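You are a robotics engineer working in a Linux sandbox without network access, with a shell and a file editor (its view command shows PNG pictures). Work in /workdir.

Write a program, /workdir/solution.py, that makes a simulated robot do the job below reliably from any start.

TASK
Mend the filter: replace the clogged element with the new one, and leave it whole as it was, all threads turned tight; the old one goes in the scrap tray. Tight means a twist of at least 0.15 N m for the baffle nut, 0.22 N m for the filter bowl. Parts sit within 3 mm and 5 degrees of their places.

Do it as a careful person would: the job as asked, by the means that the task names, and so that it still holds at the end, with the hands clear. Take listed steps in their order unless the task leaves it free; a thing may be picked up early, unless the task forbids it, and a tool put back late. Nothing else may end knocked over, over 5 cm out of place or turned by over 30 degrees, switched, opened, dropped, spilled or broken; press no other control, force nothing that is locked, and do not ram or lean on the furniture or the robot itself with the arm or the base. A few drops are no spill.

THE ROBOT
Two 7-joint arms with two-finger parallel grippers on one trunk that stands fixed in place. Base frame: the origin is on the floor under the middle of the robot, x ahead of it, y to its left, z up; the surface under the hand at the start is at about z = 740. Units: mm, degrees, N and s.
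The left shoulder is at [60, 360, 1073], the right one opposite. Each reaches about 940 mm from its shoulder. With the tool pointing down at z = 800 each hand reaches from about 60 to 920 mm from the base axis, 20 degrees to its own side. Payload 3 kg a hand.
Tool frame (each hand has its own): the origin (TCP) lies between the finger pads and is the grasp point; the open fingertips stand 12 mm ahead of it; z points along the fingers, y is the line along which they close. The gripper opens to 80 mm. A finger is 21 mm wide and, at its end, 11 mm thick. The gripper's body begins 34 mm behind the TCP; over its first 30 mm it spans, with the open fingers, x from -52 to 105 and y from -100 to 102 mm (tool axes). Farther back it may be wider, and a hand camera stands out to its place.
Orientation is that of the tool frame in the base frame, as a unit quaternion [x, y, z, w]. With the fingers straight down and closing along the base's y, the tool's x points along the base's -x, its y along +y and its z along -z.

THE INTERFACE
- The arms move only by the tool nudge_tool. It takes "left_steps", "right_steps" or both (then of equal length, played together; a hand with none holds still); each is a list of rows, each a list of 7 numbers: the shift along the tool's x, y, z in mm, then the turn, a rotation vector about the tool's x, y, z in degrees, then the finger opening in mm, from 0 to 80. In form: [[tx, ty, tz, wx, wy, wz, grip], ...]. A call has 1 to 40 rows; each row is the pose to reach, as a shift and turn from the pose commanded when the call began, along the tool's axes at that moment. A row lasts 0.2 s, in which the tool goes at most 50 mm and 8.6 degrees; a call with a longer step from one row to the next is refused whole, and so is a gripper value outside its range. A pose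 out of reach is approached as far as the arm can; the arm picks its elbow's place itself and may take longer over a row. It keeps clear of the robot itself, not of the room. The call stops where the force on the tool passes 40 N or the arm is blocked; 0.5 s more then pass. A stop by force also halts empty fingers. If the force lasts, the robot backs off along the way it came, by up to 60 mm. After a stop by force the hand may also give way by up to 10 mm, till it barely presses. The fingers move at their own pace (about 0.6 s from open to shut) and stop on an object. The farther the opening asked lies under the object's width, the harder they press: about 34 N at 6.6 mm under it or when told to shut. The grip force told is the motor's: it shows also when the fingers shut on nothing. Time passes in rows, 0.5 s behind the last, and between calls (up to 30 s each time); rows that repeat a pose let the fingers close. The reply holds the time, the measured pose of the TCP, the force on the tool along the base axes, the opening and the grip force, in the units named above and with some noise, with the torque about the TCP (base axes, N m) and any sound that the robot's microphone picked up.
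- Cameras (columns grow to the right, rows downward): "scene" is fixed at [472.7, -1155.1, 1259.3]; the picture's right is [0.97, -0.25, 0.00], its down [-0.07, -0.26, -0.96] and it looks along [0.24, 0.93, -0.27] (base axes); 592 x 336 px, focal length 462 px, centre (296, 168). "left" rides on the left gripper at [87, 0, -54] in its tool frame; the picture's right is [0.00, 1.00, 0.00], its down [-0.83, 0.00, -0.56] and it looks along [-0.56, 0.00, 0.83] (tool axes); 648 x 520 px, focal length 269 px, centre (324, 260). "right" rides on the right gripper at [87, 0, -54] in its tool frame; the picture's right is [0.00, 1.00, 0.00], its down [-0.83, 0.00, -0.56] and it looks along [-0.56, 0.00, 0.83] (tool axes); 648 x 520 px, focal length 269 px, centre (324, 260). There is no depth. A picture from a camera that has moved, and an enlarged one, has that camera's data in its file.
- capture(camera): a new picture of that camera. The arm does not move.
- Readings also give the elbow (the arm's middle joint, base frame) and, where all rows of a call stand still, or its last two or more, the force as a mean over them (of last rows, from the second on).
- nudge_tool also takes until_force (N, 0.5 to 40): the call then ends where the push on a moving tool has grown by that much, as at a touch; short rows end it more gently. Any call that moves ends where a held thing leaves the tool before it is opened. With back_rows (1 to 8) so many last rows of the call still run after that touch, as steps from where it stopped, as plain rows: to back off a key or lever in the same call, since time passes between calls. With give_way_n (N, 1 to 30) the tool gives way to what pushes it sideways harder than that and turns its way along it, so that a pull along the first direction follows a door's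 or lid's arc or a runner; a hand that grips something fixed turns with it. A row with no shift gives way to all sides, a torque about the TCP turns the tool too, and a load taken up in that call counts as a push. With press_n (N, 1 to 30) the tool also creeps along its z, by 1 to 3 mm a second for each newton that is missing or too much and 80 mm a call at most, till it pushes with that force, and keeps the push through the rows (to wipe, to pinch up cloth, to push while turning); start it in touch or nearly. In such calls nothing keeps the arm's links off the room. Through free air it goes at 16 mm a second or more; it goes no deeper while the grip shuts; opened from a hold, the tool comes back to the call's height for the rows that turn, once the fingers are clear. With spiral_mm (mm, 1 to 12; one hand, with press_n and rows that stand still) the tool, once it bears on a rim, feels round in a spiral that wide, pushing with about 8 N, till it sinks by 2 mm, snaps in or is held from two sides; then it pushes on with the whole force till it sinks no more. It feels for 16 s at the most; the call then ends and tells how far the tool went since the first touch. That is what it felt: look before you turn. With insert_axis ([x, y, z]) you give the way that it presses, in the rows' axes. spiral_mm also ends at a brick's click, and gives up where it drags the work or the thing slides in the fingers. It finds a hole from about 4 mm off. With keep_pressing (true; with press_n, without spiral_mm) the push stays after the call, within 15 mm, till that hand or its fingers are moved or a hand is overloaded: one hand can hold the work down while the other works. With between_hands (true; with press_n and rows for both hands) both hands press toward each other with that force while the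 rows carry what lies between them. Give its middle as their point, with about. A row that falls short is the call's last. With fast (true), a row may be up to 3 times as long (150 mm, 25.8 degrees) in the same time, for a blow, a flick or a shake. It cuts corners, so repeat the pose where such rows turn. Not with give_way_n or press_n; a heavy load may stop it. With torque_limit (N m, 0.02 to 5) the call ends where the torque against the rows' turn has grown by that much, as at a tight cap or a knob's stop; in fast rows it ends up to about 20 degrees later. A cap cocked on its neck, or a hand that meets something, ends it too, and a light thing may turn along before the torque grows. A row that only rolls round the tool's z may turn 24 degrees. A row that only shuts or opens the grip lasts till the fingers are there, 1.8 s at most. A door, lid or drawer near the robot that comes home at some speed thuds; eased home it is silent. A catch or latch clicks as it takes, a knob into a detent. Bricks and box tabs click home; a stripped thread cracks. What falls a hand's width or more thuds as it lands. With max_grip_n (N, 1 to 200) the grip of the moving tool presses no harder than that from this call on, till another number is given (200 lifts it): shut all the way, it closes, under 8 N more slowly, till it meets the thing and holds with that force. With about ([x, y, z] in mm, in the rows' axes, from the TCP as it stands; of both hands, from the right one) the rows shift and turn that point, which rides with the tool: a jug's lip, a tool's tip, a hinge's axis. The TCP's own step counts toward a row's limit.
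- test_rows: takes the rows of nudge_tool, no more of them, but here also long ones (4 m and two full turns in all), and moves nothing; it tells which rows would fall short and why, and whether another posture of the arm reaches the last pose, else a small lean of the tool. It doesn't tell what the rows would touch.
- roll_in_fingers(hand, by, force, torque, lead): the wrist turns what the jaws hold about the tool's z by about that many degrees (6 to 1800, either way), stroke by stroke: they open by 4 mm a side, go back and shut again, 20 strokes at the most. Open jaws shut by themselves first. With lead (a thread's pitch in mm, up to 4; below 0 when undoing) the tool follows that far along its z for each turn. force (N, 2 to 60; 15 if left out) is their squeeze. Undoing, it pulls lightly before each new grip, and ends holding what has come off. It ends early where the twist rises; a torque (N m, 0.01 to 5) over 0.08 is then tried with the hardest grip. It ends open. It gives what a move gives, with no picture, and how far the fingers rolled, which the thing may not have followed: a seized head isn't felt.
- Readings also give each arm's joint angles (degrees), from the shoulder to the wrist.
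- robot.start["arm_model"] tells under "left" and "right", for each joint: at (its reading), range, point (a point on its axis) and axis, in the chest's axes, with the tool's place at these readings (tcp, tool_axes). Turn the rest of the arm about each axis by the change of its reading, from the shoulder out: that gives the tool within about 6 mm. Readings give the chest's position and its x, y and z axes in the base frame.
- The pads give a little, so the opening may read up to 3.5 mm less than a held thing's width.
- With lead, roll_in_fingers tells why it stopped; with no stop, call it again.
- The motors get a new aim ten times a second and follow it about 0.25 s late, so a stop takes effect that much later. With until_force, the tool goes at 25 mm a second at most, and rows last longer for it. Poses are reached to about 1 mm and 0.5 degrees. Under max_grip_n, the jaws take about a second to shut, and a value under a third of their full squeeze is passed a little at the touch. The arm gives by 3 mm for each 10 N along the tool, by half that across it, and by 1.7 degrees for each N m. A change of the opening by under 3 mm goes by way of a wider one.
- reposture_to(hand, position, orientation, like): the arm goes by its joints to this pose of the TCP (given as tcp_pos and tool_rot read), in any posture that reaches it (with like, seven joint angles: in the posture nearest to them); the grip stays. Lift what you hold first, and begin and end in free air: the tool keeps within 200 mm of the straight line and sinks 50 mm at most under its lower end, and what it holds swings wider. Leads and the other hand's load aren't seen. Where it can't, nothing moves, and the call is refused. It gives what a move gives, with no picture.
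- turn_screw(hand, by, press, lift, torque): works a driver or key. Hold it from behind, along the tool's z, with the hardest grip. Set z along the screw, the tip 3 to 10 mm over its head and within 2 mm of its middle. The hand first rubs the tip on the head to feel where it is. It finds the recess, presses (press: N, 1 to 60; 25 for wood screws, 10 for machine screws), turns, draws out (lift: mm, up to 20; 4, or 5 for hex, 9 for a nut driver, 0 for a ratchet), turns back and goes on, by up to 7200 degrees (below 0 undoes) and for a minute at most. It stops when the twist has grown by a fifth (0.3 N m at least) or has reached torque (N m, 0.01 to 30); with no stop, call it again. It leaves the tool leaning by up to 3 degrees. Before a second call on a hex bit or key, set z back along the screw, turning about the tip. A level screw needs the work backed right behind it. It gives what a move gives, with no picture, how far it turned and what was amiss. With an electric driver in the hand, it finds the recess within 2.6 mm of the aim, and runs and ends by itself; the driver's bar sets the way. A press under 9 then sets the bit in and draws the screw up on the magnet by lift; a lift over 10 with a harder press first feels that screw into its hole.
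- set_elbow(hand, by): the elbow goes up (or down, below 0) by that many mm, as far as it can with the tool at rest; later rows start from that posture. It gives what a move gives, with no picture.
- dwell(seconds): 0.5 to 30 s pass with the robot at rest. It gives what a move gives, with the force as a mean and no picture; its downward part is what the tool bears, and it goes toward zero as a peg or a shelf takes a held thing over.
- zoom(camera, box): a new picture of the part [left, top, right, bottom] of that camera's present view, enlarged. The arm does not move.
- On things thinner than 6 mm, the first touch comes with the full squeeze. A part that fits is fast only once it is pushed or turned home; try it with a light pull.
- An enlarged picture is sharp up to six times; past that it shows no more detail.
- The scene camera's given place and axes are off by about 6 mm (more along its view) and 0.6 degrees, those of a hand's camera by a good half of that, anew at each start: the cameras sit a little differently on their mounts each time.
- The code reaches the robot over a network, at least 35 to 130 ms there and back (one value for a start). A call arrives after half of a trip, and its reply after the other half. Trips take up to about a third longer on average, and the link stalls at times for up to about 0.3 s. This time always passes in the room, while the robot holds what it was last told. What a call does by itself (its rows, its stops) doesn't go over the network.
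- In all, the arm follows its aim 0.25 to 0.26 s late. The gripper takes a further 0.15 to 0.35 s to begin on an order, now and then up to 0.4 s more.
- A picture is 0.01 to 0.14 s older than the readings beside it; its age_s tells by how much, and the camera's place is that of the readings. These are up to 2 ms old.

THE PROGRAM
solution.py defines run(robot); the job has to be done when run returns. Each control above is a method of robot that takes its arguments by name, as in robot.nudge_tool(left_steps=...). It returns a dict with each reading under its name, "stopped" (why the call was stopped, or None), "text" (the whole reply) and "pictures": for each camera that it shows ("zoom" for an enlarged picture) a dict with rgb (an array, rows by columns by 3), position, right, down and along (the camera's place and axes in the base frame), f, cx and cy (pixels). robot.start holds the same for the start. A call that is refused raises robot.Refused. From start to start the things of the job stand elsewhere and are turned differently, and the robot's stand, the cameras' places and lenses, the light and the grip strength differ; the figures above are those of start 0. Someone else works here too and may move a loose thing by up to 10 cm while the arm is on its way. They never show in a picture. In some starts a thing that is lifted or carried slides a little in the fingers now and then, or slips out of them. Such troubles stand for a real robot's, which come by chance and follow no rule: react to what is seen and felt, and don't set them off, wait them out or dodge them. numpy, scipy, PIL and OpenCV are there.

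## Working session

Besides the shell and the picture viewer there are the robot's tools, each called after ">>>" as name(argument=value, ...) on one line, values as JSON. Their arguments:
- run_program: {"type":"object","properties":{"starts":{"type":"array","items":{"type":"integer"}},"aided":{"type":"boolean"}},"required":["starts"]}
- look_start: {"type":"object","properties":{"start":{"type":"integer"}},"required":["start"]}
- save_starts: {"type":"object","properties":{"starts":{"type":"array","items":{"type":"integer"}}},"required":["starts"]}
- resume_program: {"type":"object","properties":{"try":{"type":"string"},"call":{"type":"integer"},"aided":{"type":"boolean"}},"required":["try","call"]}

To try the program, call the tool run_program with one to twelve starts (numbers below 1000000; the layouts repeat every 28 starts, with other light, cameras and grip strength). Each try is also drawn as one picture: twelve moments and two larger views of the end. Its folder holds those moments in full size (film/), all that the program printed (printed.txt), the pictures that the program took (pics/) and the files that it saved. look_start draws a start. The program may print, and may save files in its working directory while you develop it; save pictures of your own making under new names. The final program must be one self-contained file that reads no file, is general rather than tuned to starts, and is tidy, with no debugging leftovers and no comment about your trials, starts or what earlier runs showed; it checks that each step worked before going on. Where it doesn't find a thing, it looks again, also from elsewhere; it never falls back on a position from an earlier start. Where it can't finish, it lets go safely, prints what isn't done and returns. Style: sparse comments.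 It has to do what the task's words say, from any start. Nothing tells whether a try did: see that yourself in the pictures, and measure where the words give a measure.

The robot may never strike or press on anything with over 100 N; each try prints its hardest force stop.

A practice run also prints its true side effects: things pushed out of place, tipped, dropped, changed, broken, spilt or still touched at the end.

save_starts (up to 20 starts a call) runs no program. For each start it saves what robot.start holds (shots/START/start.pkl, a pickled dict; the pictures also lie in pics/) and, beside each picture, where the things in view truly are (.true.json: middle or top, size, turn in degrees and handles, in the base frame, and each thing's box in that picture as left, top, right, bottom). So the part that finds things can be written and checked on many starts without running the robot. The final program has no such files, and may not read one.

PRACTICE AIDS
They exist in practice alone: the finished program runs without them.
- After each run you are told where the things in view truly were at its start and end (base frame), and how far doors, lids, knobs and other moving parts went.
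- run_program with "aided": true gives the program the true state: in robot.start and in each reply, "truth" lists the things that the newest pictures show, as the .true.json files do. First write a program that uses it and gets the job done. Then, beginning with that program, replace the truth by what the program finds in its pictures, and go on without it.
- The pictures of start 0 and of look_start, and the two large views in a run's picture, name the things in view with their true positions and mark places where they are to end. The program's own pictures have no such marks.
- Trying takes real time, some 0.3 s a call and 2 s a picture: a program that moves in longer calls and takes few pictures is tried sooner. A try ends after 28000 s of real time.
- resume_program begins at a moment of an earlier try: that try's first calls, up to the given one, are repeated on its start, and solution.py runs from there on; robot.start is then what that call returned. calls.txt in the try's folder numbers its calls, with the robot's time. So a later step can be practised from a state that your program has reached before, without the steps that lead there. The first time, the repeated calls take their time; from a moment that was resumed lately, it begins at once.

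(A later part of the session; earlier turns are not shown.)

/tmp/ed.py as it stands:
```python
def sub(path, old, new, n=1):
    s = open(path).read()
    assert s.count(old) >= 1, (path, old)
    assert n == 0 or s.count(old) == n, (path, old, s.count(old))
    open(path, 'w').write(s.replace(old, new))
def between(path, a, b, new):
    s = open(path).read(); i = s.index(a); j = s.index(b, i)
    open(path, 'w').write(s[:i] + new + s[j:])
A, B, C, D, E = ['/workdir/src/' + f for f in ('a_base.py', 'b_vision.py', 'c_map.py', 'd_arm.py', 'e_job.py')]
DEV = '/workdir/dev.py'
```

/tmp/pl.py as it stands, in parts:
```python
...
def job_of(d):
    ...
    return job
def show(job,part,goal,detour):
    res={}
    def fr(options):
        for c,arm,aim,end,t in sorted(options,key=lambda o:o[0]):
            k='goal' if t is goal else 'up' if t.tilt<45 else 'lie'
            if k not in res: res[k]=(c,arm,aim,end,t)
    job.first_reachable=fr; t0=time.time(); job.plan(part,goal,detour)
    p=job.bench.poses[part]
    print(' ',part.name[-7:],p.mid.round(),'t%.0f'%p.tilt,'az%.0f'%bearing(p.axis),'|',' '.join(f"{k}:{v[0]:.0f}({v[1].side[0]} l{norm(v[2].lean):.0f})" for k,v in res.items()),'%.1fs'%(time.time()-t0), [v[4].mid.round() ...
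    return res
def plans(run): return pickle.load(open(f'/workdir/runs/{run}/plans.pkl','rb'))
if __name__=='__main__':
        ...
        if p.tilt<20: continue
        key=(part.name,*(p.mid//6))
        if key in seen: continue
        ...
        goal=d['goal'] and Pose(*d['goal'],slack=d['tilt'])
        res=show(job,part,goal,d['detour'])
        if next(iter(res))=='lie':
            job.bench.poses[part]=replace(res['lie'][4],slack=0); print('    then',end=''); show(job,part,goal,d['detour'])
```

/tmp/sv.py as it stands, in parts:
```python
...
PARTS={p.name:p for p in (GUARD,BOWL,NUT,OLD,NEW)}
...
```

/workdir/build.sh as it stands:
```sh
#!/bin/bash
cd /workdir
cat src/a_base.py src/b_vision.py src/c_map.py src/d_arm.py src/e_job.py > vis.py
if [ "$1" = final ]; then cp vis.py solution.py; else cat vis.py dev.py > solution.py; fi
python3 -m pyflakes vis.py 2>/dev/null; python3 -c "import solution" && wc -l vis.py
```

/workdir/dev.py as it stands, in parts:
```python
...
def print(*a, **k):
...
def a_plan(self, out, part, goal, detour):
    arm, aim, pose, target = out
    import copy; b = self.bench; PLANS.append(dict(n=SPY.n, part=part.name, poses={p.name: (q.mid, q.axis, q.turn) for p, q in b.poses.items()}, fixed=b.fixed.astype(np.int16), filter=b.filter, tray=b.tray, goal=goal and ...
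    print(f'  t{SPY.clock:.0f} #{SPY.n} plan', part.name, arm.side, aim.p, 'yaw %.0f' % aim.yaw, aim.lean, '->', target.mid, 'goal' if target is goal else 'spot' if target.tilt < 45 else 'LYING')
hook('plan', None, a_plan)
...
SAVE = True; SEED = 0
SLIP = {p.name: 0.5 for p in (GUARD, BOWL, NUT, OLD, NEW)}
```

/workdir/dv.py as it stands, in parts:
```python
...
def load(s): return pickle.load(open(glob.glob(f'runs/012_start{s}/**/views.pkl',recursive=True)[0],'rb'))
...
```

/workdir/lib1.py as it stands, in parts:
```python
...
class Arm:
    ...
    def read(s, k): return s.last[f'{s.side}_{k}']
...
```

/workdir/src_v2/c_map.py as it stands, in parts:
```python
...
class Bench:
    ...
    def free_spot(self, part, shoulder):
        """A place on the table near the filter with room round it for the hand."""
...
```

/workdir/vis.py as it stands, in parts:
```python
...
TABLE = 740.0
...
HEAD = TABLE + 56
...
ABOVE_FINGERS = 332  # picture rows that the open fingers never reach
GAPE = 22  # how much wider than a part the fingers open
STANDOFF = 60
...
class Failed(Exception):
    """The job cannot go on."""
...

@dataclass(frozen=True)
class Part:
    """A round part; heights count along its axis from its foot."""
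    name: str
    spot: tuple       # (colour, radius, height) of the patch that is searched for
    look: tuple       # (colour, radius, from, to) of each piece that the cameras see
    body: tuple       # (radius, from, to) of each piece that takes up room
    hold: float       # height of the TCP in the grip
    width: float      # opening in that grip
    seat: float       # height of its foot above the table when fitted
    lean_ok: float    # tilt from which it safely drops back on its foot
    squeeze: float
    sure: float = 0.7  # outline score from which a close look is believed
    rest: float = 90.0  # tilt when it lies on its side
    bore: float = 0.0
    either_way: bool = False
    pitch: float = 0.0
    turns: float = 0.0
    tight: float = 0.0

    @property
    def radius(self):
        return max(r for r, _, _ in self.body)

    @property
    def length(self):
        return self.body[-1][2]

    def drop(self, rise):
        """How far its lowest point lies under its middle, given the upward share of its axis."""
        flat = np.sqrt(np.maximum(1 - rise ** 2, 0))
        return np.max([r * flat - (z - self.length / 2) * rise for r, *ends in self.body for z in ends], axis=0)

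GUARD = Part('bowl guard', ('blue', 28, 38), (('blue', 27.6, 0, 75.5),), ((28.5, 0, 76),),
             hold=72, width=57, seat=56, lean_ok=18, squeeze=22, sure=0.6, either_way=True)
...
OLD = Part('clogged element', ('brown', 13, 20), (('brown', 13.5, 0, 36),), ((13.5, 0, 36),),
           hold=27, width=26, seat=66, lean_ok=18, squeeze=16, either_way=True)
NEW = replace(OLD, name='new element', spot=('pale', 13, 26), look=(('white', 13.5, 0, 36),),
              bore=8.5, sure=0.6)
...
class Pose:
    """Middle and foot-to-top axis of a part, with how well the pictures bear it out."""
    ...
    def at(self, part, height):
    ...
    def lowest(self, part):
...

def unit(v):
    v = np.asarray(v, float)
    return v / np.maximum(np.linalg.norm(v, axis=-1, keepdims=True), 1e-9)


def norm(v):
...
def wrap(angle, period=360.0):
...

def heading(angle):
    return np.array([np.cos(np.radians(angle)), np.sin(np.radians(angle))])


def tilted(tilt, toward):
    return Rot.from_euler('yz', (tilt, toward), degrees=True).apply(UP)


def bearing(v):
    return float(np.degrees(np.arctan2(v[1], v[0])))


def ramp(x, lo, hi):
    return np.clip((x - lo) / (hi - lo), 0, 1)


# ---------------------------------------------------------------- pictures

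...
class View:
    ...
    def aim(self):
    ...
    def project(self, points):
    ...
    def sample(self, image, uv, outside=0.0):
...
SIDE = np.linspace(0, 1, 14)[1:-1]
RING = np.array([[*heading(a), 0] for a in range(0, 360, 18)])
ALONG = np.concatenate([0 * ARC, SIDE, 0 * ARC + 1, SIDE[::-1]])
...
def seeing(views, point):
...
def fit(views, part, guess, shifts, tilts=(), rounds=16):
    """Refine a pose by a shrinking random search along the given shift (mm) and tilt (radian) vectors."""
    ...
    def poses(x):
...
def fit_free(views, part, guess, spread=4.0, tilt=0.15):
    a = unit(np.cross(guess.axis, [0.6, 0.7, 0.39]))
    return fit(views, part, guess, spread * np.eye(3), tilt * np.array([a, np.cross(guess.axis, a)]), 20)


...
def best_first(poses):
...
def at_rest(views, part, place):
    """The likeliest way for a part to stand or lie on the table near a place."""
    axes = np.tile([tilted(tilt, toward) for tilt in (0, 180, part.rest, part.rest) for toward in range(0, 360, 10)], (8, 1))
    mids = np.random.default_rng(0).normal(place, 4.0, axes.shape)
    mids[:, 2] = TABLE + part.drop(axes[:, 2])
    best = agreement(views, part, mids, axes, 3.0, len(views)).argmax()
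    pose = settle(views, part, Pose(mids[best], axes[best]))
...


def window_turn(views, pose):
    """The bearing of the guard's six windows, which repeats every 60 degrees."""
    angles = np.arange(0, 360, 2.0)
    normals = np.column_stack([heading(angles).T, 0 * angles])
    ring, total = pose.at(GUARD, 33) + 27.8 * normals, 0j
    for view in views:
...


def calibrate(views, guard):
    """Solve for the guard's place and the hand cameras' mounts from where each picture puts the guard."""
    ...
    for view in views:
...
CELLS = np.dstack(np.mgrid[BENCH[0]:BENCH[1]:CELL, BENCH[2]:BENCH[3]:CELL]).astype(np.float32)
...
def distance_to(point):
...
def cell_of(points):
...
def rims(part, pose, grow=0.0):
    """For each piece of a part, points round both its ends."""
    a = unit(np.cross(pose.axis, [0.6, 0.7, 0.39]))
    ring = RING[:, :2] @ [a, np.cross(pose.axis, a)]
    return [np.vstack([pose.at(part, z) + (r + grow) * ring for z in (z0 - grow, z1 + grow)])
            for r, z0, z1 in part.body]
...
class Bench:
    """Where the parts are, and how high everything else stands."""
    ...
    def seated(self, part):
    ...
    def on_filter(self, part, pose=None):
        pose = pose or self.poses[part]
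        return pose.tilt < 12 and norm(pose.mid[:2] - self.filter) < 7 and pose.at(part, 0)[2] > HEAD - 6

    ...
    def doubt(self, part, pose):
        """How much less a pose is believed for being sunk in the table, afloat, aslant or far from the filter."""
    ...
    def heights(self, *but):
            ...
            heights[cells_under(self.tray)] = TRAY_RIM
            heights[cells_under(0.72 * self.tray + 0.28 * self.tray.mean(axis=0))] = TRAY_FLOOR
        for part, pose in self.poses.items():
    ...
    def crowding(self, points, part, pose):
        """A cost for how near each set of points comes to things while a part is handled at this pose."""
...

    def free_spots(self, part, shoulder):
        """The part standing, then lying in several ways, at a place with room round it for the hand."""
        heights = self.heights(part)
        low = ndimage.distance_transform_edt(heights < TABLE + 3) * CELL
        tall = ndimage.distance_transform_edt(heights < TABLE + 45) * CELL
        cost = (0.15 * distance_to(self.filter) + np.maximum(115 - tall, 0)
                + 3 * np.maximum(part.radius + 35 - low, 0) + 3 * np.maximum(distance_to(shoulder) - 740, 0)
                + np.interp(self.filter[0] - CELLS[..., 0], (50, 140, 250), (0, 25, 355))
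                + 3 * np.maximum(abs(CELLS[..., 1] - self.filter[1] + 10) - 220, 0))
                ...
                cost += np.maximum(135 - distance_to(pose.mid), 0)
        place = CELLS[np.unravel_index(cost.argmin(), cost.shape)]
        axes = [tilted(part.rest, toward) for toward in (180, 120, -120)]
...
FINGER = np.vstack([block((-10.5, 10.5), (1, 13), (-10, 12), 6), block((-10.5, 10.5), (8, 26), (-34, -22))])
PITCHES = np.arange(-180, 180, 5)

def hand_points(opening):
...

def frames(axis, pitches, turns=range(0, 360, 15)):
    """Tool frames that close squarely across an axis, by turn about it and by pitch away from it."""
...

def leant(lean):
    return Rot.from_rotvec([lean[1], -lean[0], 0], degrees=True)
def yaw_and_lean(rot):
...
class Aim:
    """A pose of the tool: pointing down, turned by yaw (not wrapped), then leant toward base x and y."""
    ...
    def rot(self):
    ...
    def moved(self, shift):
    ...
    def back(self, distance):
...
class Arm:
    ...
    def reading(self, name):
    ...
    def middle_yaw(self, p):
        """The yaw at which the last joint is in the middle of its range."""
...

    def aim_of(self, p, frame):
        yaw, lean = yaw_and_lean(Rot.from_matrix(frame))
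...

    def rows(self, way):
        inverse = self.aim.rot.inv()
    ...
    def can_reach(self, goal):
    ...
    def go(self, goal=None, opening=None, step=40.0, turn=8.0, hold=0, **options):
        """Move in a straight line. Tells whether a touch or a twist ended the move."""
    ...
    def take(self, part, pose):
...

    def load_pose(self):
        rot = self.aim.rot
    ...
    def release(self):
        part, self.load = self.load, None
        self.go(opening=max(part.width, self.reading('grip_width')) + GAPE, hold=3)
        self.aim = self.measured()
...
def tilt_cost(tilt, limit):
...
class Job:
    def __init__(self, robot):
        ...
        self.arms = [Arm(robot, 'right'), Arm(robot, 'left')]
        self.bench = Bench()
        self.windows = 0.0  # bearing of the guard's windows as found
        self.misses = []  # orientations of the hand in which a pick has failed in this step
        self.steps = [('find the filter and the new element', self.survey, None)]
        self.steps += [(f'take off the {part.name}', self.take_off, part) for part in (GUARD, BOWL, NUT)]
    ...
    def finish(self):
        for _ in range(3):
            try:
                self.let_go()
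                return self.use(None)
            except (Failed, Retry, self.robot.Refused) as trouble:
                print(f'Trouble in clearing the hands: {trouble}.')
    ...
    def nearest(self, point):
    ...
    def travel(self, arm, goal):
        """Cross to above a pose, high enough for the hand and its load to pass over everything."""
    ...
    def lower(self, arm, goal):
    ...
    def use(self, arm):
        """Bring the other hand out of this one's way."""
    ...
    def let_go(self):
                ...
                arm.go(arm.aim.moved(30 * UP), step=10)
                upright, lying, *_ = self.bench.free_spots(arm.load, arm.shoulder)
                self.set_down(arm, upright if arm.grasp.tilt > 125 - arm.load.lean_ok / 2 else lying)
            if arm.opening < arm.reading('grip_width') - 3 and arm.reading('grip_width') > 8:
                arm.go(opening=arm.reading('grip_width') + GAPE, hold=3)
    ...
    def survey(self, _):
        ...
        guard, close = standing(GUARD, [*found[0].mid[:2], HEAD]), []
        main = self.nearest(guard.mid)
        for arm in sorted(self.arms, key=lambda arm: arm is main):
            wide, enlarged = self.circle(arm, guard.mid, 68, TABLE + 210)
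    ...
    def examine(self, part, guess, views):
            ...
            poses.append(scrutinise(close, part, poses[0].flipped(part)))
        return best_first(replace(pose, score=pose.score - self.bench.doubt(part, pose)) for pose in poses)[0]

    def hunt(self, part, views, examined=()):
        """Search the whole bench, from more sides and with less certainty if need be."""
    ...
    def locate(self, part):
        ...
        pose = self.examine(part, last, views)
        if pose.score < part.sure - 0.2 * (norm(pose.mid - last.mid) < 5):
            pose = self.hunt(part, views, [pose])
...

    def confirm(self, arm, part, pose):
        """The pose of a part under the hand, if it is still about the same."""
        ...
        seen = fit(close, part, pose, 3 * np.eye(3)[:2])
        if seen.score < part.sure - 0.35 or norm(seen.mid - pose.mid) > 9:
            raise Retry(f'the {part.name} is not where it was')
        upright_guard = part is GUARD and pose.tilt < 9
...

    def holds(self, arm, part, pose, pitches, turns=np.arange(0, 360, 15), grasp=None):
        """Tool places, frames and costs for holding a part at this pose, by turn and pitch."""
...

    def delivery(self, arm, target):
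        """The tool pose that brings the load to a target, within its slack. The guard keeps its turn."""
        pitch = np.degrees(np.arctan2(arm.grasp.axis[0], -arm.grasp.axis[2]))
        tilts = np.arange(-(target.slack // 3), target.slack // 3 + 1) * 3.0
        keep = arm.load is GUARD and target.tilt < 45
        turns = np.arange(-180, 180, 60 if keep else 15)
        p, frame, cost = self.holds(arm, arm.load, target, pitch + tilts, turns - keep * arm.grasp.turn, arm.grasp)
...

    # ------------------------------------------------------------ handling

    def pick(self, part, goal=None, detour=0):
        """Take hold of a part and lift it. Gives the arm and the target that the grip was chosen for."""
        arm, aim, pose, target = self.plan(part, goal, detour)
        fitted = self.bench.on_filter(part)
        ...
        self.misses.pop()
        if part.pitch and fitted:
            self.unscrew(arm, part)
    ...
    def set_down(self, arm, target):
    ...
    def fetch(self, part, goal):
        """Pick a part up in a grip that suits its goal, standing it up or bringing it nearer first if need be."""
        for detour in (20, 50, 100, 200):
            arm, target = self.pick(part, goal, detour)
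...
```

```bash
cd /tmp; python3 - <<'EOF'
from ed import *
sub(B, "def calibrate(", '''def upside_down(views, pose):
    """Whether a fit has the guard's ends mixed up: its windows lie a little nearer the foot than the top."""
    normals, rough = around(pose.axis, np.arange(0, 360, 2.0)), np.zeros(2)
    for view in seeing(views, pose.mid):
        ring = fit([view], GUARD, pose, view.axes[:2], rounds=12).at(GUARD, 37.75) + 28 * normals
        facing = np.maximum(np.sum(normals * unit(view.eye - ring), axis=1) - 0.25, 0)
        for end, way in enumerate((-pose.axis, pose.axis)):
            light = view.sample(view.light, view.project(ring + np.r_[25, 16:22.1:0.5][:, None, None] * way)[0])
            rough[end] += np.tanh((light[1:] - light[0]) ** 2 / 0.02).mean(axis=0) @ facing
    return rough[1] > rough[0] + 0.25


def calibrate(''')
sub(B, '''    angles = np.arange(0, 360, 2.0)
    normals = np.column_stack([heading(angles).T, 0 * angles])
''', '''    angles = np.arange(0, 360, 2.0)
    normals = tilted(90, angles)
''')
sub(B, '''    a = unit(np.cross(guess.axis, [0.6, 0.7, 0.39]))
    return fit(views, part, guess, spread * np.eye(3), tilt * np.array([a, np.cross(guess.axis, a)]), 20)''', '''    return fit(views, part, guess, spread * np.eye(3), tilt * around(guess.axis, np.array([0, 90])), 20)''')
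sub(B, "RING = np.array([[*heading(a), 0] for a in range(0, 360, 18)])", "RING = tilted(90, np.arange(0, 360, 18))")
sub(B, "np.tile([tilted(tilt, toward) for tilt in (0, 180, part.rest, part.rest) for toward in range(0, 360, 10)], (8, 1))", "np.vstack([tilted(tilt, np.arange(0, 360, 1.25)) for tilt in (0, 180, part.rest, part.rest)])")
between(A, "def heading(", "def bearing(", '''def tilted(tilt, toward):
    """Unit vectors tilted from the vertical toward a bearing."""
    tilt, toward = np.broadcast_arrays(np.radians(tilt), np.radians(toward))
    return np.stack([np.sin(tilt) * np.cos(toward), np.sin(tilt) * np.sin(toward), np.cos(tilt)], axis=-1)


def around(axis, angles):
    """Unit vectors square to an axis."""
    first = unit(np.cross(axis, [0.6, 0.7, 0.39]))
    return tilted(90, angles)[:, :2] @ [first, np.cross(axis, first)]


''')
sub(C, '''    a = unit(np.cross(pose.axis, [0.6, 0.7, 0.39]))
    ring = RING[:, :2] @ [a, np.cross(pose.axis, a)]
''', '''    ring = around(pose.axis, np.arange(0, 360, 18))
''')
sub(C, "return pose.tilt < 12 and norm(pose.mid[:2] - self.filter) < 7 and pose.at(part, 0)[2] > HEAD - 6", "return abs(pose.axis[2]) > 0.978 and norm(pose.mid[:2] - self.filter) < 7 and pose.lowest(part) > HEAD - 9")
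between(C, "    def free_spots(", "        heights = self.heights(part)\n        low", '''    def free_spot(self, part, shoulders):
        """A place on the table near the filter with room round it for the hand."""
''')
sub(C, '''        cost = (0.15 * distance_to(self.filter) + np.maximum(115 - tall, 0)
                + 3 * np.maximum(part.radius + 35 - low, 0) + 3 * np.maximum(distance_to(shoulder) - 740, 0)
''', '''        far = np.max([distance_to(shoulder) for shoulder in shoulders], axis=0)
        cost = (0.15 * distance_to(self.filter) + np.maximum(115 - tall, 0)
                + 3 * np.maximum(part.radius + 35 - low, 0) + 3 * np.maximum(far - 740, 0)
''')
s = open(C).read(); i = s.index("        place = CELLS[np.unravel")
open(C, 'w').write(s[:i] + "        return CELLS[np.unravel_index(cost.argmin(), cost.shape)]\n")
sub(A, '''def unit(v):''', '''def resting(part, place, tilt, toward=180):
    """A target on the table."""
    axis = tilted(tilt, toward)
    return Pose(np.array([*place, TABLE + part.drop(axis[2])]), axis, slack=15 if tilt else part.lean_ok)


def unit(v):''')
# arm
between(D, "    def aim_of(", "    def rows(", '''    def wrist(self, p, frame):
        """For tool poses: the shoulder's distance from the wrist, and the last joint's angle from its middle."""
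        z = frame[..., 2]
        span = p - 207 * z - self.shoulder
        out = unit(span - z * np.sum(span * z, axis=-1, keepdims=True))
        twist = np.degrees(np.arctan2(-np.sum(out * frame[..., 1], axis=-1), -np.sum(out * frame[..., 0], axis=-1)))
        return np.linalg.norm(span - 88 * out, axis=-1), wrap(twist + 45 * self.sign)

    def aim_of(self, p, frame):
        yaw, lean = yaw_and_lean(Rot.from_matrix(frame))
        by_joint = self.middle_yaw(p) + self.wrist(p, frame)[1]
        return Aim(p, by_joint + wrap(yaw - by_joint), lean)

    def strain(self, p, frame):
        """A cost for how near tool poses lie to the arm's limits; infinite beyond them."""
        z, (stretch, joint) = frame[..., 2], self.wrist(p, frame)
        outward = np.sum(z[..., :2] * unit((p - 207 * z - self.shoulder)[..., :2]), axis=-1)
        cost = 4 * ramp(stretch, 680, 708) + 3 * ramp(abs(joint), 100, 155) + 6 * ramp(outward, 0.4, 0.8)
        return np.where((stretch > 708) | (abs(joint) > 155) | (z[..., 2] > -0.55), np.inf, cost)

''')
sub(D, "def leant(lean):", '''@dataclass
class Grip:
    """A way to take a part: its pose once the fingers have squared it, the height held, and their opening before."""
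    pose: Pose
    hold: float
    opening: float
    cost: float = 0.0


def plain_grip(part, pose):
    return Grip(pose, part.hold, part.width + GAPE)


def grips(part, pose):
    """The ways to take a part. One that has fallen over may also be held lower, from its other end or askew."""
    if pose.tilt < 45:
        yield plain_grip(part, pose)
        return
    for way in (1, -1) if part in (OLD, NEW) else (1,):
        for hold in np.linspace(part.hold, 8, 1 + int(part.length // 37)):
            for skew in (0, 20, -20, 40, -40) if pose.tilt < 135 else (0,):
                opening = (2 * part.radius + 21 * abs(np.sin(np.radians(skew)))) / np.cos(np.radians(skew)) + 16
                axis = way * tilted(pose.tilt, bearing(pose.axis) + skew)
                mid = pose.mid + (way * pose.axis - axis) * (hold - part.length / 2)
                if opening <= 80:
                    yield Grip(Pose(mid, axis), hold, opening, 0.3 * abs(skew))


def leant(lean):''')
# job
sub(E, '''                upright, lying, *_ = self.bench.free_spots(arm.load, arm.shoulder)
                self.set_down(arm, upright if arm.grasp.tilt > 125 - arm.load.lean_ok / 2 else lying)
''', '''                tilt = min((0, 180, arm.load.rest), key=lambda tilt: abs(180 - tilt - arm.grasp.tilt))
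                self.set_down(arm, resting(arm.load, self.spot(arm, arm.load), tilt))
''')
sub(E, '''        return best_first(replace(pose, score=pose.score - self.bench.doubt(part, pose)) for pose in poses)[0]
''', '''        pose = best_first(replace(pose, score=pose.score - self.bench.doubt(part, pose)) for pose in poses)[0]
        if part is GUARD:
            pose.axis = pose.axis * np.copysign(1, pose.axis[2])
            pose.axis = -pose.axis if upside_down(close, pose) else pose.axis
        return pose
''')
between(E, "        if pose.score < part.sure - 0.2 * (norm", "    def confirm(", '''        self.steady = norm(pose.mid - last.mid) < 5
        if pose.score < part.sure - 0.2 * self.steady:
            pose = self.hunt(part, views, [pose])
            self.steady = norm(pose.mid - last.mid) < 5
        self.bench.poses[part] = replace(pose, turn=last.turn)

''')
sub(E, '''        if seen.score < part.sure - 0.35 or norm(seen.mid - pose.mid) > 9:
''', '''        steady, self.steady = self.steady, False
        if seen.score < part.sure - 0.35 or norm(seen.mid - pose.mid) > 9:
            if steady:
                return pose
''')
sub(E, "        self.misses = []  # orientations of the hand in which a pick has failed in this step\n", "        self.misses = []  # poses of the hand in which a pick has failed in this step\n        self.steady = False  # a search has just found the part where it was\n")
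between(E, "    def holds(self", "    def delivery(", '''    def holds(self, arm, part, grip, pitches=PITCHES, turns=TURNS, grasp=None):
        """Tool places, frames and costs for a grip, by turn and pitch; or for a load's grasp, at the grip's pose."""
        pose, frame = grip.pose, frames(grip.pose.axis, pitches, turns)
        if grasp is None:
            p = np.broadcast_to(pose.at(part, grip.hold), frame.shape[:-1]).copy()
            tips = 12 * abs(frame[..., 2, 2]) + 10.5 * abs(frame[..., 2, 0])
            p[..., 2] = np.maximum(p[..., 2], max(pose.lowest(part), TABLE) + tips + 2.5)
        else:
            p = pose.mid - frame @ grasp.mid
            p[..., 2] += part.drop(frame[..., 2, :] @ grasp.axis) - part.drop(pose.axis[2])
        cost = grip.cost + arm.strain(p, frame) + 4 * (1 + frame[..., 2, 2])
        able = np.isfinite(cost) & (abs(frame[..., 2, 1]) < 0.3)
        points = p[able][:, None] + hand_points(grip.opening) @ np.swapaxes(frame[able], 1, 2)
        approach = points - np.multiply.outer((0, STANDOFF / 2, STANDOFF), frame[able][:, None, :, 2])
        cost[able] += (1, 0.5, 0.5) @ self.bench.crowding(approach, part, pose)
        return p, frame, np.where(able, cost, np.inf)

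    def taking(self, arm, part, grip):
        """Like holds, but the palm has to clear the part, and poses that have failed cost more."""
        p, frame, cost = self.holds(arm, part, grip)
        z = frame[..., 2]
        cost[part.drop(z @ grip.pose.axis) + np.sum((p - grip.pose.mid) * z, axis=-1) > PALM - 1.5] = np.inf
        for miss in self.misses:
            alike = ramp(np.sum(frame * miss.rot.as_matrix(), axis=(2, 3)), 2.5, 3)
            cost += 20 * alike * ramp(np.linalg.norm(p - miss.p, axis=-1), 30, 10)
        if part.pitch and self.bench.on_filter(part):
            cost[z[..., 2] > -0.999] = np.inf
        return p, frame, cost

    def placing(self, arm, part, target):
        """The cost of letting a part go at a target, by the pitch of the grip."""
        tilts = abs(wrap(PITCHES[:, None] - PITCHES))
        cost = self.holds(arm, part, plain_grip(part, target))[2].min(axis=0) + tilt_cost(tilts, target.slack)
        return np.where(tilts <= target.slack, cost, np.inf).min(axis=1) + np.interp(abs(PITCHES), (0, 5, 90), (0, 2.5, 11))

    def spot(self, arm, part):
        return self.bench.free_spot(part, [arm.shoulder] + [self.main.shoulder] * bool(part.pitch))

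    def targets(self, arm, part, goal, detour):
        """Where an arm could take a part, each with its cost by the pitch of the grip."""
        place, tilt = self.spot(arm, part), self.bench.poses[part].tilt
        upright = resting(part, place, 0)
        stand = self.placing(arm, part, upright) + detour
        yield upright, stand
        if goal and (arm is self.main or not part.pitch):
            yield goal, np.where(abs(PITCHES) <= (180 if goal.slack else 30), self.placing(arm, part, goal), np.inf)
        lying = [resting(part, place, part.rest, toward) for toward in (180, 120, -120)]
        for target in lying * (tilt > 45) + [resting(part, place, 180)] * (tilt > 135):
            lay = self.placing(arm, part, target)
            yield target, lay + min(np.min(lay + stand), detour + 100) + detour / 2

    def plan(self, part, goal, detour):
        """Arm and grip to take a part to its goal, or at the cost of a detour to a spot where it can be taken anew."""
        options = []
        for arm in [self.main] if part.pitch and self.bench.on_filter(part) else self.arms:
            targets = list(self.targets(arm, part, goal, detour))
            for grip in grips(part, self.bench.poses[part]):
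                p, frame, taking = self.taking(arm, part, grip)
                for target, placing in targets:
                    if target.tilt > 45 or grip.hold == part.hold:
                        cost = taking + placing + (arm is not self.main)
                        for i in zip(*np.unravel_index(np.argsort(cost, axis=None)[:20], cost.shape)):
                            options.append((cost[i], arm, p[i], frame[i], grip, target))
        return self.first_reachable(options, 0.004)

    def first_reachable(self, options, turn_cost):
        """Of options that begin with a cost, an arm, a place and a frame: the cheapest that the arm can reach."""
        options = [option for option in sorted(options, key=lambda option: option[0])[:80] if np.isfinite(option[0])]
        options = [(cost, arm, arm.aim_of(p, frame), *rest) for cost, arm, p, frame, *rest in options]
        for _, arm, aim, *rest in sorted(options, key=lambda o: o[0] + turn_cost * abs(o[2].yaw - o[1].aim.yaw)):
            self.use(arm)
            if arm.can_reach(aim):
                return arm, aim, *rest
        raise Failed('there is no way to reach a part or its place')

''')
between(E, "        turns = np.arange(-180, 180, 60 if keep", "    # ------------------------------------------------------------ handling", '''        turns = np.arange(-180, 180, 60) if keep else TURNS
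        p, frame, cost = self.holds(arm, arm.load, plain_grip(arm.load, target), pitch + tilts,
                                    turns - keep * arm.grasp.turn, arm.grasp)
        cost += tilt_cost(tilts, target.slack) + 0.03 * keep * abs(turns[:, None])
        return self.first_reachable([(cost[i], arm, p[i], frame[i]) for i in np.ndindex(cost.shape)], 0.01)[1]

''')
between(E, "        arm, aim, pose, target = self.plan(", "        if part.pitch and fitted:", '''        arm, aim, grip, target = self.plan(part, goal, detour)
        pose, fitted = self.bench.poses[part], self.bench.on_filter(part)
        arm.opening = grip.opening
        self.misses.append(aim)
        self.travel(arm, aim.back(STANDOFF))
        self.lower(arm, aim.back(STANDOFF))
        self.misses.pop()
        seen = self.bench.poses[part] = self.confirm(arm, part, pose)
        shift = (seen.mid - pose.mid) * (not fitted)
        self.misses.append(aim)
        arm.go(aim.moved(shift).back(STANDOFF - 15), step=15)
        self.lower(arm, aim.moved(shift))
        arm.take(part, Pose(grip.pose.mid + shift, grip.pose.axis, turn=seen.turn))
        self.misses.pop()
''')
sub(E, "def pick(self, part, goal=None, detour=0):", "def pick(self, part, goal=None, detour=20):")
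sub(E, "(20, 50, 100, 200)", "(20, 40, 80, 200)")
sub(E, '''        main = self.nearest(guard.mid)
        for arm in sorted(self.arms, key=lambda arm: arm is main):''', '''        self.main = self.nearest(guard.mid)
        for arm in sorted(self.arms, key=lambda arm: arm is self.main):''')
sub(E, "        self.bench = Bench()\n", "        self.main = self.arms[0]  # the arm nearer to the filter\n        self.bench = Bench()\n")
sub(D, "PITCHES = np.arange(-180, 180, 5)", "PALM = 34  # behind the TCP\nPITCHES, TURNS = np.arange(-180, 180, 5), np.arange(0, 360, 15)")
sub(D, "def frames(axis, pitches, turns=range(0, 360, 15)):", "def frames(axis, pitches, turns):")
sub(DEV, "arm, aim, pose, target = out", "arm, aim, grip, target = out")
sub(DEV, "'yaw %.0f' % aim.yaw, aim.lean, '->', target.mid,", "'yaw %.0f' % aim.yaw, aim.lean, 'h%.0f o%.0f' % (grip.hold, grip.opening), '->', target.mid,")
EOF
cd /workdir; ./build.sh; grep -n "heading" src/*; cd /tmp; python3 - <<'EOF'
s=open('pl.py').read()
i=s.index('def show'); j=s.index('def plans')
s=s[:i]+'''def show(job,part,goal,detour):
    res={}
    def fr(options,_):
        for c,arm,p,frame,g,t in sorted(options,key=lambda o:o[0]):
            k='goal' if t is goal else 'up' if t.tilt<45 else 'lie' if t.tilt<135 else 'inv'
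            if k not in res and np.isfinite(c): res[k]=(c,arm,arm.aim_of(p,frame),g,t,job.taking(arm,part,g)[2][np.all(np.isclose(job.taking(arm,part,g)[1],frame),axis=(2,3))].min())
    job.first_reachable=fr; t0=time.time(); job.plan(part,goal,detour)
    p=job.bench.poses[part]
    print(' ',part.name[-7:],p.mid.round(),'t%.0f'%p.tilt,'az%.0f'%bearing(p.axis),'|',' '.join(f"{k}:{v[0]:.0f}(take {v[5]:.0f} {v[1].side[0]} l{norm(v[2].lean):.0f} h{v[3].hold:.0f} k{v[3].cost/.3:.0f})" for k,v in list(res.items())[:2]),'%.0fs'%(time.time()-t0), [v[4].mid[:2].round() for k,v in res.items()][:1])
    return res
'''+s[j:]
s=s.replace("p.mid//6","p.mid//25").replace("""        if next(iter(res))=='lie':
            job.bench.poses[part]=replace(res['lie'][4],slack=0); print('    then',end=''); show(job,part,goal,d['detour'])""","""        for detour in (40,80,200):
            if not res or next(iter(res)) not in ('lie','inv'): break
            job.bench.poses[part]=replace(next(iter(res.values()))[4],slack=0); print('    then',end=''); res=show(job,part,goal,detour)""").replace("res=show(job,part,goal,d['detour'])","res=show(job,part,goal,20)")
open('pl.py','w').write(s)
EOF
python3 pl.py $(cd /workdir/runs; ls -d 025_*) | sed 's/array//'
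```

```text
1313 vis.py
025_start0
  l guard [ 658. -409.  778.] t72 az-84 | lie:68(take 2 r l18 h8 k0) up:645(take 605 r l14 h72 k0) 4s [([ 790., -252.])]
    then  l guard [ 790. -252.  768.] t90 az120 | up:60(take 0 r l20 h72 k0) lie:94(take 0 r l20 h72 k0) 1s [([ 790., -252.])]
025_start1
  er bowl [691. 134. 764.] t90 az20 | up:37(take 2 l l25 h71 k0) lie:61(take 1 r l10 h8 k0) 5s [([666.,  64.])]
  er bowl [685.  -3. 764.] t90 az180 | up:33(take 2 r l30 h71 k0) lie:59(take 2 r l30 h71 k0) 4s [([666.,  64.])]
  l guard [ 686. -221.  768.] t90 az174 | up:32(take 2 l l40 h72 k0) lie:59(take 0 r l25 h72 k0) 5s [([684.,  70.])]
025_start10
  fle nut [ 786. -189.  754.] t108 az-167 | lie:240(take 100 r l7 h18 k20) up:314(take 143 r l36 h18 k40) 1s [([ 798., -320.])]
    then  fle nut [ 798. -320.  754.] t108 az120 | lie:180(take 11 r l23 h18 k0) up:234(take 13 r l28 h18 k0) 3s [([ 798., -320.])]
    then  fle nut [ 798. -320.  754.] t108 az120 | lie:240(take 11 r l23 h18 k0) up:274(take 13 r l28 h18 k0) 1s [([ 798., -320.])]
    then  fle nut [ 798. -320.  754.] t108 az120 | up:394(take 13 r l28 h18 k0) lie:420(take 11 r l23 h18 k0) 1s [([ 798., -320.])]
025_start101
  fle nut [634. -17. 750.] t180 az-174 | lie:109(take 12 l l50 h18 k0) inv:162(take 10 r l30 h18 k0) 4s [([592., -52.])]
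    then  fle nut [592. -52. 754.] t108 az180 | up:79(take 11 r l28 h18 k0) lie:132(take 11 l l33 h18 k0) 1s [([592., -52.])]
  fle nut [599. -49. 754.] t108 az-170 | up:58(take 11 l l48 h18 k0) lie:102(take 11 l l33 h18 k0) 2s [([592., -52.])]
025_start11
  l guard [ 722. -253.  768.] t90 az-91 | lie:60(take 0 r l5 h8 k0) up:385(take 349 r l20 h72 k0) 1s [([ 688., -152.])]
    then  l guard [ 688. -152.  768.] t90 az-120 | up:52(take 2 r l35 h72 k0) lie:88(take 0 r l25 h72 k0) 1s [([ 688., -152.])]
025_start16
  l guard [573.  89. 768.] t90 az-173 | up:31(take 5 r l55 h72 k0) lie:55(take 0 r l25 h72 k0) 1s [([638., 100.])]
  er bowl [ 750. -349.  764.] t90 az-103 | lie:67(take 2 r l25 h8 k0) up:811(take 770 r l29 h71 k20) 1s [([ 794., -268.])]
    then  er bowl [ 794. -268.  764.] t90 az120 | up:57(take 3 r l35 h71 k0) lie:93(take 1 r l25 h71 k0) 1s [([ 794., -268.])]
025_start2
  er bowl [761.  74. 764.] t90 az141 | up:100(take 73 r l50 h71 k20) lie:107(take 45 l l0 h71 k20) 1s [([638.,  98.])]
  er bowl [641. 148. 764.] t90 az139 | up:32(take 6 r l50 h71 k0) lie:59(take 2 r l25 h71 k0) 3s [([638.,  98.])]
  l guard [ 726. -259.  768.] t90 az-57 | up:49(take 13 r l25 h72 k0) lie:60(take 0 r l5 h40 k0) 1s [([ 688., -202.])]
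025_start27
  er bowl [789.  -2. 764.] t90 az7 | lie:121(take 61 r l5 h40 k20) 2s [([666.,  64.])]
    then  er bowl [666.  64. 764.] t90 az180 | up:52(take 5 r l50 h71 k0) lie:89(take 2 r l30 h71 k0) 1s [([666.,  64.])]
025_start4
025_start6
025_start7
025_start9
  er bowl [ 630. -332.  764.] t90 az-142 | up:46(take 19 r l55 h71 k20) lie:64(take 1 r l10 h8 k0) 3s [([ 680., -292.])]
  er bowl [ 622. -347.  764.] t90 az-142 | up:45(take 19 r l55 h71 k20) lie:64(take 1 r l10 h8 k0) 2s [([ 680., -292.])]
  fle nut [764.  -5. 750.] t180 az-140 | lie:163(take 53 l l25 h18 k0) inv:205(take 52 l l20 h18 k0) 3s [([ 590., -154.])]
    then  fle nut [ 590. -154.  754.] t108 az-120 | up:79(take 11 r l28 h18 k0) lie:132(take 10 r l27 h18 k0) 2s [([ 590., -178.])]
```

```bash
cd /tmp; python3 - <<'EOF'
from ed import *
sub(C, '''    def free_spot(self, part, shoulders):
        """A place on the table near the filter with room round it for the hand."""''', '''    def free_spots(self, part, shoulders):
        """A few places on the table near the filter with room round them for the hand, each with a cost."""''')
sub(C, "        return CELLS[np.unravel_index(cost.argmin(), cost.shape)]\n", '''        for _ in range(3):
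            best = np.unravel_index(cost.argmin(), cost.shape)
            yield CELLS[best], cost[best]
            cost[distance_to(CELLS[best]) < 90] = np.inf
''')
between(E, "    def spot(self", "    def plan(self", '''    def targets(self, arm, part, goal=None, detour=20):
        """Where an arm could take a part, each with its cost by the pitch of the grip."""
        if goal and (arm is self.main or not part.pitch):
            yield goal, np.where(abs(PITCHES) <= (180 if goal.slack else 30), self.placing(arm, part, goal), np.inf)
        tilt = self.bench.poses[part].tilt
        for place, cost in self.bench.free_spots(part, [arm.shoulder] + [self.main.shoulder] * bool(part.pitch)):
            upright = resting(part, place, 0)
            stand = self.placing(arm, part, upright)
            yield upright, stand + 0.15 * cost + detour
            lying = [resting(part, place, part.rest, toward) for toward in (180, 120, -120)]
            for target in lying * (tilt > 45) + [resting(part, place, 180)] * (tilt > 135):
                lay = self.placing(arm, part, target)
                yield target, lay + min(np.min(lay + stand), 100) + 0.15 * cost + 1.5 * detour

''')
sub(E, '''                tilt = min((0, 180, arm.load.rest), key=lambda tilt: abs(180 - tilt - arm.grasp.tilt))
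                self.set_down(arm, resting(arm.load, self.spot(arm, arm.load), tilt))
''', '''                held = abs(wrap(PITCHES - arm.pitch)).argmin()
                self.set_down(arm, min(self.targets(arm, arm.load), key=lambda target: target[1][held])[0])
''')
sub(E, "        pitch = np.degrees(np.arctan2(arm.grasp.axis[0], -arm.grasp.axis[2]))\n", "")
sub(E, "pitch + tilts,", "arm.pitch + tilts,")
sub(D, "    def load_pose(self):", '''    @property
    def pitch(self):
        return np.degrees(np.arctan2(self.grasp.axis[0], -self.grasp.axis[2]))

    def load_pose(self):''')
sub(E, "(20, 40, 80, 200)", "(15, 40, 80, 200)")
EOF
cd /workdir; ./build.sh; cd /tmp; python3 pl.py 025_start10 025_start0 025_start9 | sed 's/array//'; cat > t26.py <<'EOF'
from pl import *
d=plans('025_start7')[-1]; job=job_of(d); job.bench.poses[NEW]=Pose(np.array([909.9,-142,753.5]),tilted(90,64)); show(job,NEW,job.bench.seated(NEW),15)
for run in ('025_start4','025_start27','025_start101','025_start7'):
    print(run)
    for d in plans(run):
        job=job_of(d); part=PARTS[d['part']]
        if job.bench.poses[part].tilt<20 and (run=='025_start4' or part in (OLD,NEW) or not d['goal']): show(job,part,d['goal'] and Pose(*d['goal'],slack=d['tilt']),15)
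EOF
python3 t26.py | sed 's/array//'
```

```text
1317 vis.py
025_start10
  fle nut [ 786. -189.  754.] t108 az-167 | up:184(take 127 r l32 h18 k40) lie:204(take 100 r l7 h18 k20) 4s [([ 590., -156.])]
025_start0
  l guard [ 658. -409.  778.] t72 az-84 | lie:64(take 2 r l18 h8 k0) up:644(take 605 r l14 h72 k0) 2s [([664.,  64.])]
    then  l guard [664.  64. 768.] t90 az180 | up:55(take 5 r l55 h72 k0) lie:90(take 0 r l25 h72 k0) 2s [([ 790., -252.])]
025_start9
  er bowl [ 630. -332.  764.] t90 az-142 | up:50(take 19 r l55 h71 k20) lie:66(take 1 r l25 h8 k0) 4s [([ 680., -292.])]
  er bowl [ 622. -347.  764.] t90 az-142 | up:50(take 19 r l55 h71 k20) lie:66(take 1 r l25 h8 k0) 4s [([ 680., -292.])]
  fle nut [764.  -5. 750.] t180 az-140 | lie:173(take 53 l l25 h18 k0) inv:214(take 52 l l20 h18 k0) 4s [([ 590., -154.])]
    then  fle nut [ 590. -154.  754.] t108 az-120 | up:87(take 11 r l28 h18 k0) lie:139(take 10 r l27 h18 k0) 4s [([ 590., -178.])]
  element [ 910. -142.  754.] t90 az64 | up:81(take 39 r l40 h27 k40) lie:122(take 39 r l40 h27 k40) 3s [([ 590., -220.])]
025_start4
  l guard [731. -91. 834.] t0 az0 | up:19(take 0 r l0 h72 k0) 2s [([ 688., -252.])]
  er bowl [731. -91. 847.] t0 az0 | up:19(take 0 r l0 h71 k0) 2s [([666.,  62.])]
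  fle nut [731. -91. 852.] t0 az0 | up:30(take 0 r l0 h18 k0) 3s [([ 592., -156.])]
  fle nut [ 596. -156.  750.] t0 az0 | up:36(take 6 r l0 h18 k0) 2s [([ 592., -156.])]
  element [731. -91. 824.] t0 az0 | goal:7(take 1 l l20 h27 k0) up:29(take 1 r l0 h27 k0) 2s [([831.,  98.])]
  element [ 796. -114.  758.] t0 az0 | goal:9(take 9 r l0 h27 k0) up:37(take 9 r l0 h27 k0) 2s [([731., -91.])]
  element [ 794. -115.  758.] t0 az0 | goal:10(take 9 r l0 h27 k0) up:37(take 9 r l0 h27 k0) 2s [([731., -91.])]
  fle nut [ 591. -157.  750.] t0 az0 | goal:6(take 6 r l0 h18 k0) up:36(take 6 r l0 h18 k0) 2s [([731., -91.])]
  er bowl [666.  64. 791.] t0 az0 | goal:0(take 0 r l0 h71 k0) up:19(take 0 r l0 h71 k0) 3s [([731., -91.])]
  l guard [ 687. -251.  778.] t0 az0 | goal:0(take 0 r l0 h72 k0) up:19(take 0 r l0 h72 k0) 3s [([731., -91.])]
025_start27
  l guard [731. -90. 834.] t0 az0 | up:19(take 0 r l0 h72 k0) 2s [([ 702., -254.])]
  er bowl [731. -90. 847.] t0 az0 | up:19(take 0 r l0 h71 k0) 1s [([666.,  64.])]
  er bowl [672.  55. 791.] t0 az0 | up:19(take 0 r l0 h71 k0) 2s [([666.,  64.])]
  fle nut [731. -90. 852.] t0 az0 | up:29(take 0 r l0 h18 k0) 1s [([ 592., -170.])]
  element [731. -90. 824.] t0 az0 | goal:7(take 1 l l20 h27 k0) up:27(take 1 r l0 h27 k0) 2s [([831.,  99.])]
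  element [ 829. -171.  758.] t0 az0 | goal:5(take 1 r l10 h27 k0) up:31(take 1 r l10 h27 k0) 3s [([731., -90.])]
025_start101
  l guard [731.  10. 834.] t0 az0 | up:19(take 0 r l0 h72 k0) 3s [([ 684., -150.])]
  l guard [730.  10. 833.] t0 az0 | up:19(take 0 r l0 h72 k0) 2s [([ 684., -150.])]
  er bowl [731.  10. 847.] t0 az0 | up:22(take 0 r l0 h71 k0) 1s [([614., 130.])]
  er bowl [731.   9. 853.] t0 az0 | up:22(take 0 r l0 h71 k0) 2s [([614., 130.])]
  fle nut [731.  10. 852.] t0 az0 | up:30(take 0 r l0 h18 k0) 1s [([592., -52.])]
  element [731.  10. 824.] t0 az0 | up:25(take 1 r l0 h27 k0) goal:60(take 1 r l30 h27 k0) 2s [([592., -52.])]
  element [590. -55. 758.] t0 az0 | up:24(take 0 r l0 h27 k0) goal:60(take 1 r l30 h27 k0) 2s [([592., -52.])]
  element [590. -53. 758.] t0 az0 | up:24(take 0 r l0 h27 k0) goal:60(take 1 r l30 h27 k0) 2s [([592., -52.])]
  element [592. -54. 758.] t0 az0 | up:24(take 0 r l0 h27 k0) goal:60(take 1 r l30 h27 k0) 3s [([592., -52.])]
  element [ 785. -246.  758.] t0 az-100 | goal:2(take 1 r l0 h27 k0) up:26(take 1 r l0 h27 k0) 2s [([731.,  10.])]
  element [ 770. -198.  758.] t0 az90 | goal:6(take 2 r l10 h27 k0) up:29(take 2 r l10 h27 k0) 2s [([731.,  10.])]
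025_start7
  l guard [730.  10. 834.] t0 az0 | up:19(take 0 r l0 h72 k0) 2s [([ 700., -154.])]
  l guard [ 700. -152.  778.] t0 az0 | up:19(take 0 r l0 h72 k0) 1s [([ 700., -154.])]
  er bowl [730.  10. 847.] t0 az0 | up:21(take 0 r l0 h71 k0) 1s [([614., 130.])]
  fle nut [730.  10. 852.] t0 az0 | up:29(take 0 r l0 h18 k0) 1s [([590., -70.])]
  element [730.  10. 824.] t0 az0 | goal:4(take 1 l l0 h27 k0) up:21(take 1 l l0 h27 k0) 2s [([831., 198.])]
  element [ 906. -214.  758.] t0 az0 | goal:12(take 5 r l30 h27 k0) up:39(take 5 r l30 h27 k0) 1s [([730.,  10.])]
```

```bash
cd /tmp; cat > t27.py <<'EOF'
from pl import *
d=[d for d in plans('025_start101') if d['part']==OLD.name][0]; job=job_of(d); b=job.bench
goal=Pose(*d['goal'],slack=30); arm=job.arms[0]
p,fr,c=job.holds(arm,OLD,plain_grip(OLD,goal))
for i in list(zip(*np.unravel_index(np.argsort(c,axis=None)[:4],c.shape))):
    a=arm.aim_of(p[i],fr[i]); pts=p[i]+hand_points(48)@fr[i].T; H=b.heights(OLD); bad=pts[:,2]<H[cell_of(pts)]
    print('%.0f'%c[i],a.p,round(a.yaw),a.lean,'hit',pts[bad][:3],hand_points(48)[bad][:3])
H=b.heights(); im=cv2.applyColorMap(np.clip((H-740)*2,0,255).astype(np.uint8),cv2.COLORMAP_TURBO)[::-1,::-1]
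cv2.imwrite('/tmp/o.png',cv2.resize(im,None,fx=2,fy=2,interpolation=0))
EOF
python3 t27.py; grep -E "deliver|plan clog|touch|tray" /workdir/runs/025_start101/log.txt | grep -A8 -m1 "870.* goal\|86.* goal" | cut -c1-150
```

```text
54 [869.  -67.8 771. ] 15 [29.   7.8] hit [[874.  -28.1 765.9]
 [869.6 -29.3 763.2]
 [865.2 -30.5 760.6]] [[-10.5  37.   12. ]
 [ -5.2  37.   12. ]
 [  0.   37.   12. ]]
54 [869.  -67.8 771. ] 165 [33.8 -9.1] hit [[ 866.1 -105.3  761.2]
 [ 870.2 -106.4  764.2]
 [ 874.4 -107.5  767.2]] [[ 0.  37.  12. ]
 [ 5.2 37.  12. ]
 [10.5 37.  12. ]]
54 [869.  -67.8 771. ] 180 [30. -0.] hit [[865.9 -30.8 755.4]
 [870.4 -30.8 758. ]
 [875.  -30.8 760.6]] [[-10.5 -37.   12. ]
 [ -5.2 -37.   12. ]
 [  0.  -37.   12. ]]
54 [869.  -67.8 771. ] 45 [21.2 21.2] hit [[765.9 -26.6 784.9]
 [765.3 -27.2 793.7]
 [853.5 -30.9 765.9]] [[ 31.  102.  -34. ]
 [ 27.3 102.  -42. ]
 [-10.5  37.   12. ]]
  t770 #285 plan clogged element right [592.  -53.6 767. ] yaw 0 [30.  0.] -> [869.2 -66.2 762. ] goal
  t781 deliver [870.5 -65.9 771. ] yaw 15 [26.  7.]
   t791 r [870.1, -64.0, 772.7] w24.6 F[0, 1, 0] row 21: touch 
  t798 tray [868.3 -65.8] [101.4 137.5] T[869, -66, 755] t0 y5
Done: put the clogged element in the scrap tray.
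  t812 deliver [731.    9.9 832.6] yaw 120 [-0.  0.]
  t868 deliver [730.7  10.3 833.4] yaw 120 [ 5.  -8.7]
   t878 r [730.7, 11.4, 842.9] w25.2 F[1, 1, 0] row 18: touch 
  t913 deliver [761.  174.  760.7] yaw 0 [-9.  0.]
```

View /tmp/o.png

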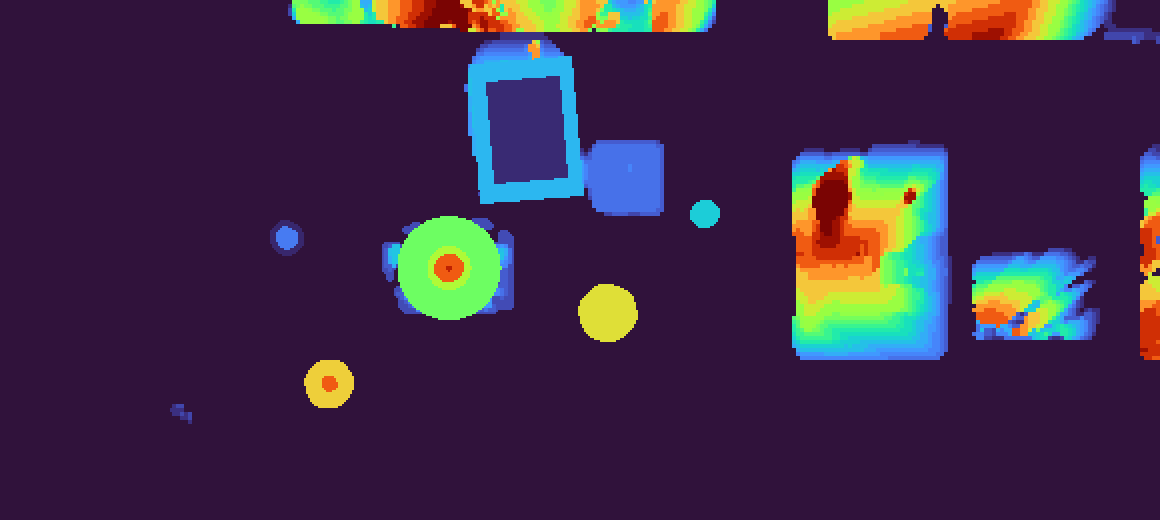

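```bash
cd /tmp; python3 - <<'EOF'
from ed import *
sub(A, "GAPE = 22  # how much wider than a part the fingers open", "GAPE, LOOSE = 22, 14  # how much wider than a part the fingers open to take it, and to leave it")
sub(C, "0.72 * self.tray + 0.28 * self.tray.mean(axis=0)", "0.8 * self.tray + 0.2 * self.tray.mean(axis=0)")
sub(D, "max(part.width, self.reading('grip_width')) + GAPE, hold=3)", "max(part.width, self.reading('grip_width')) + LOOSE, hold=3)")
sub(D, '''def plain_grip(part, pose):
    return Grip(pose, part.hold, part.width + GAPE)
''', '''def leaving(part, target):
    return Grip(target, part.hold, part.width + LOOSE)
''')
sub(D, "        yield plain_grip(part, pose)\n", "        yield Grip(pose, part.hold, part.width + GAPE)\n")
sub(E, "plain_grip(", "leaving(", 2)
sub(E, '''        options = []
        for arm in [self.main] if part.pitch and self.bench.on_filter(part) else self.arms:
            targets = list(self.targets(arm, part, goal, detour))
''', '''        arms = [self.main] if part.pitch and self.bench.on_filter(part) else self.arms
        targets, options = {arm: list(self.targets(arm, part, goal, detour)) for arm in arms}, []
        later = min((placing.min() for arm in arms for target, placing in targets[arm] if target is goal), default=0)
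        for arm in arms:
''')
sub(E, "for target, placing in targets:\n", "for target, placing in targets[arm]:\n")
sub(E, "cost = taking + placing + (arm is not self.main)", "cost = taking + placing + (arm is not self.main) + (0 if target is goal else later)")
sub(DEV, "SLIP = {p.name: 0.5", "SLIP = {p.name: 0.5")
EOF
cd /workdir; ./build.sh
```

```text
1318 vis.py
```

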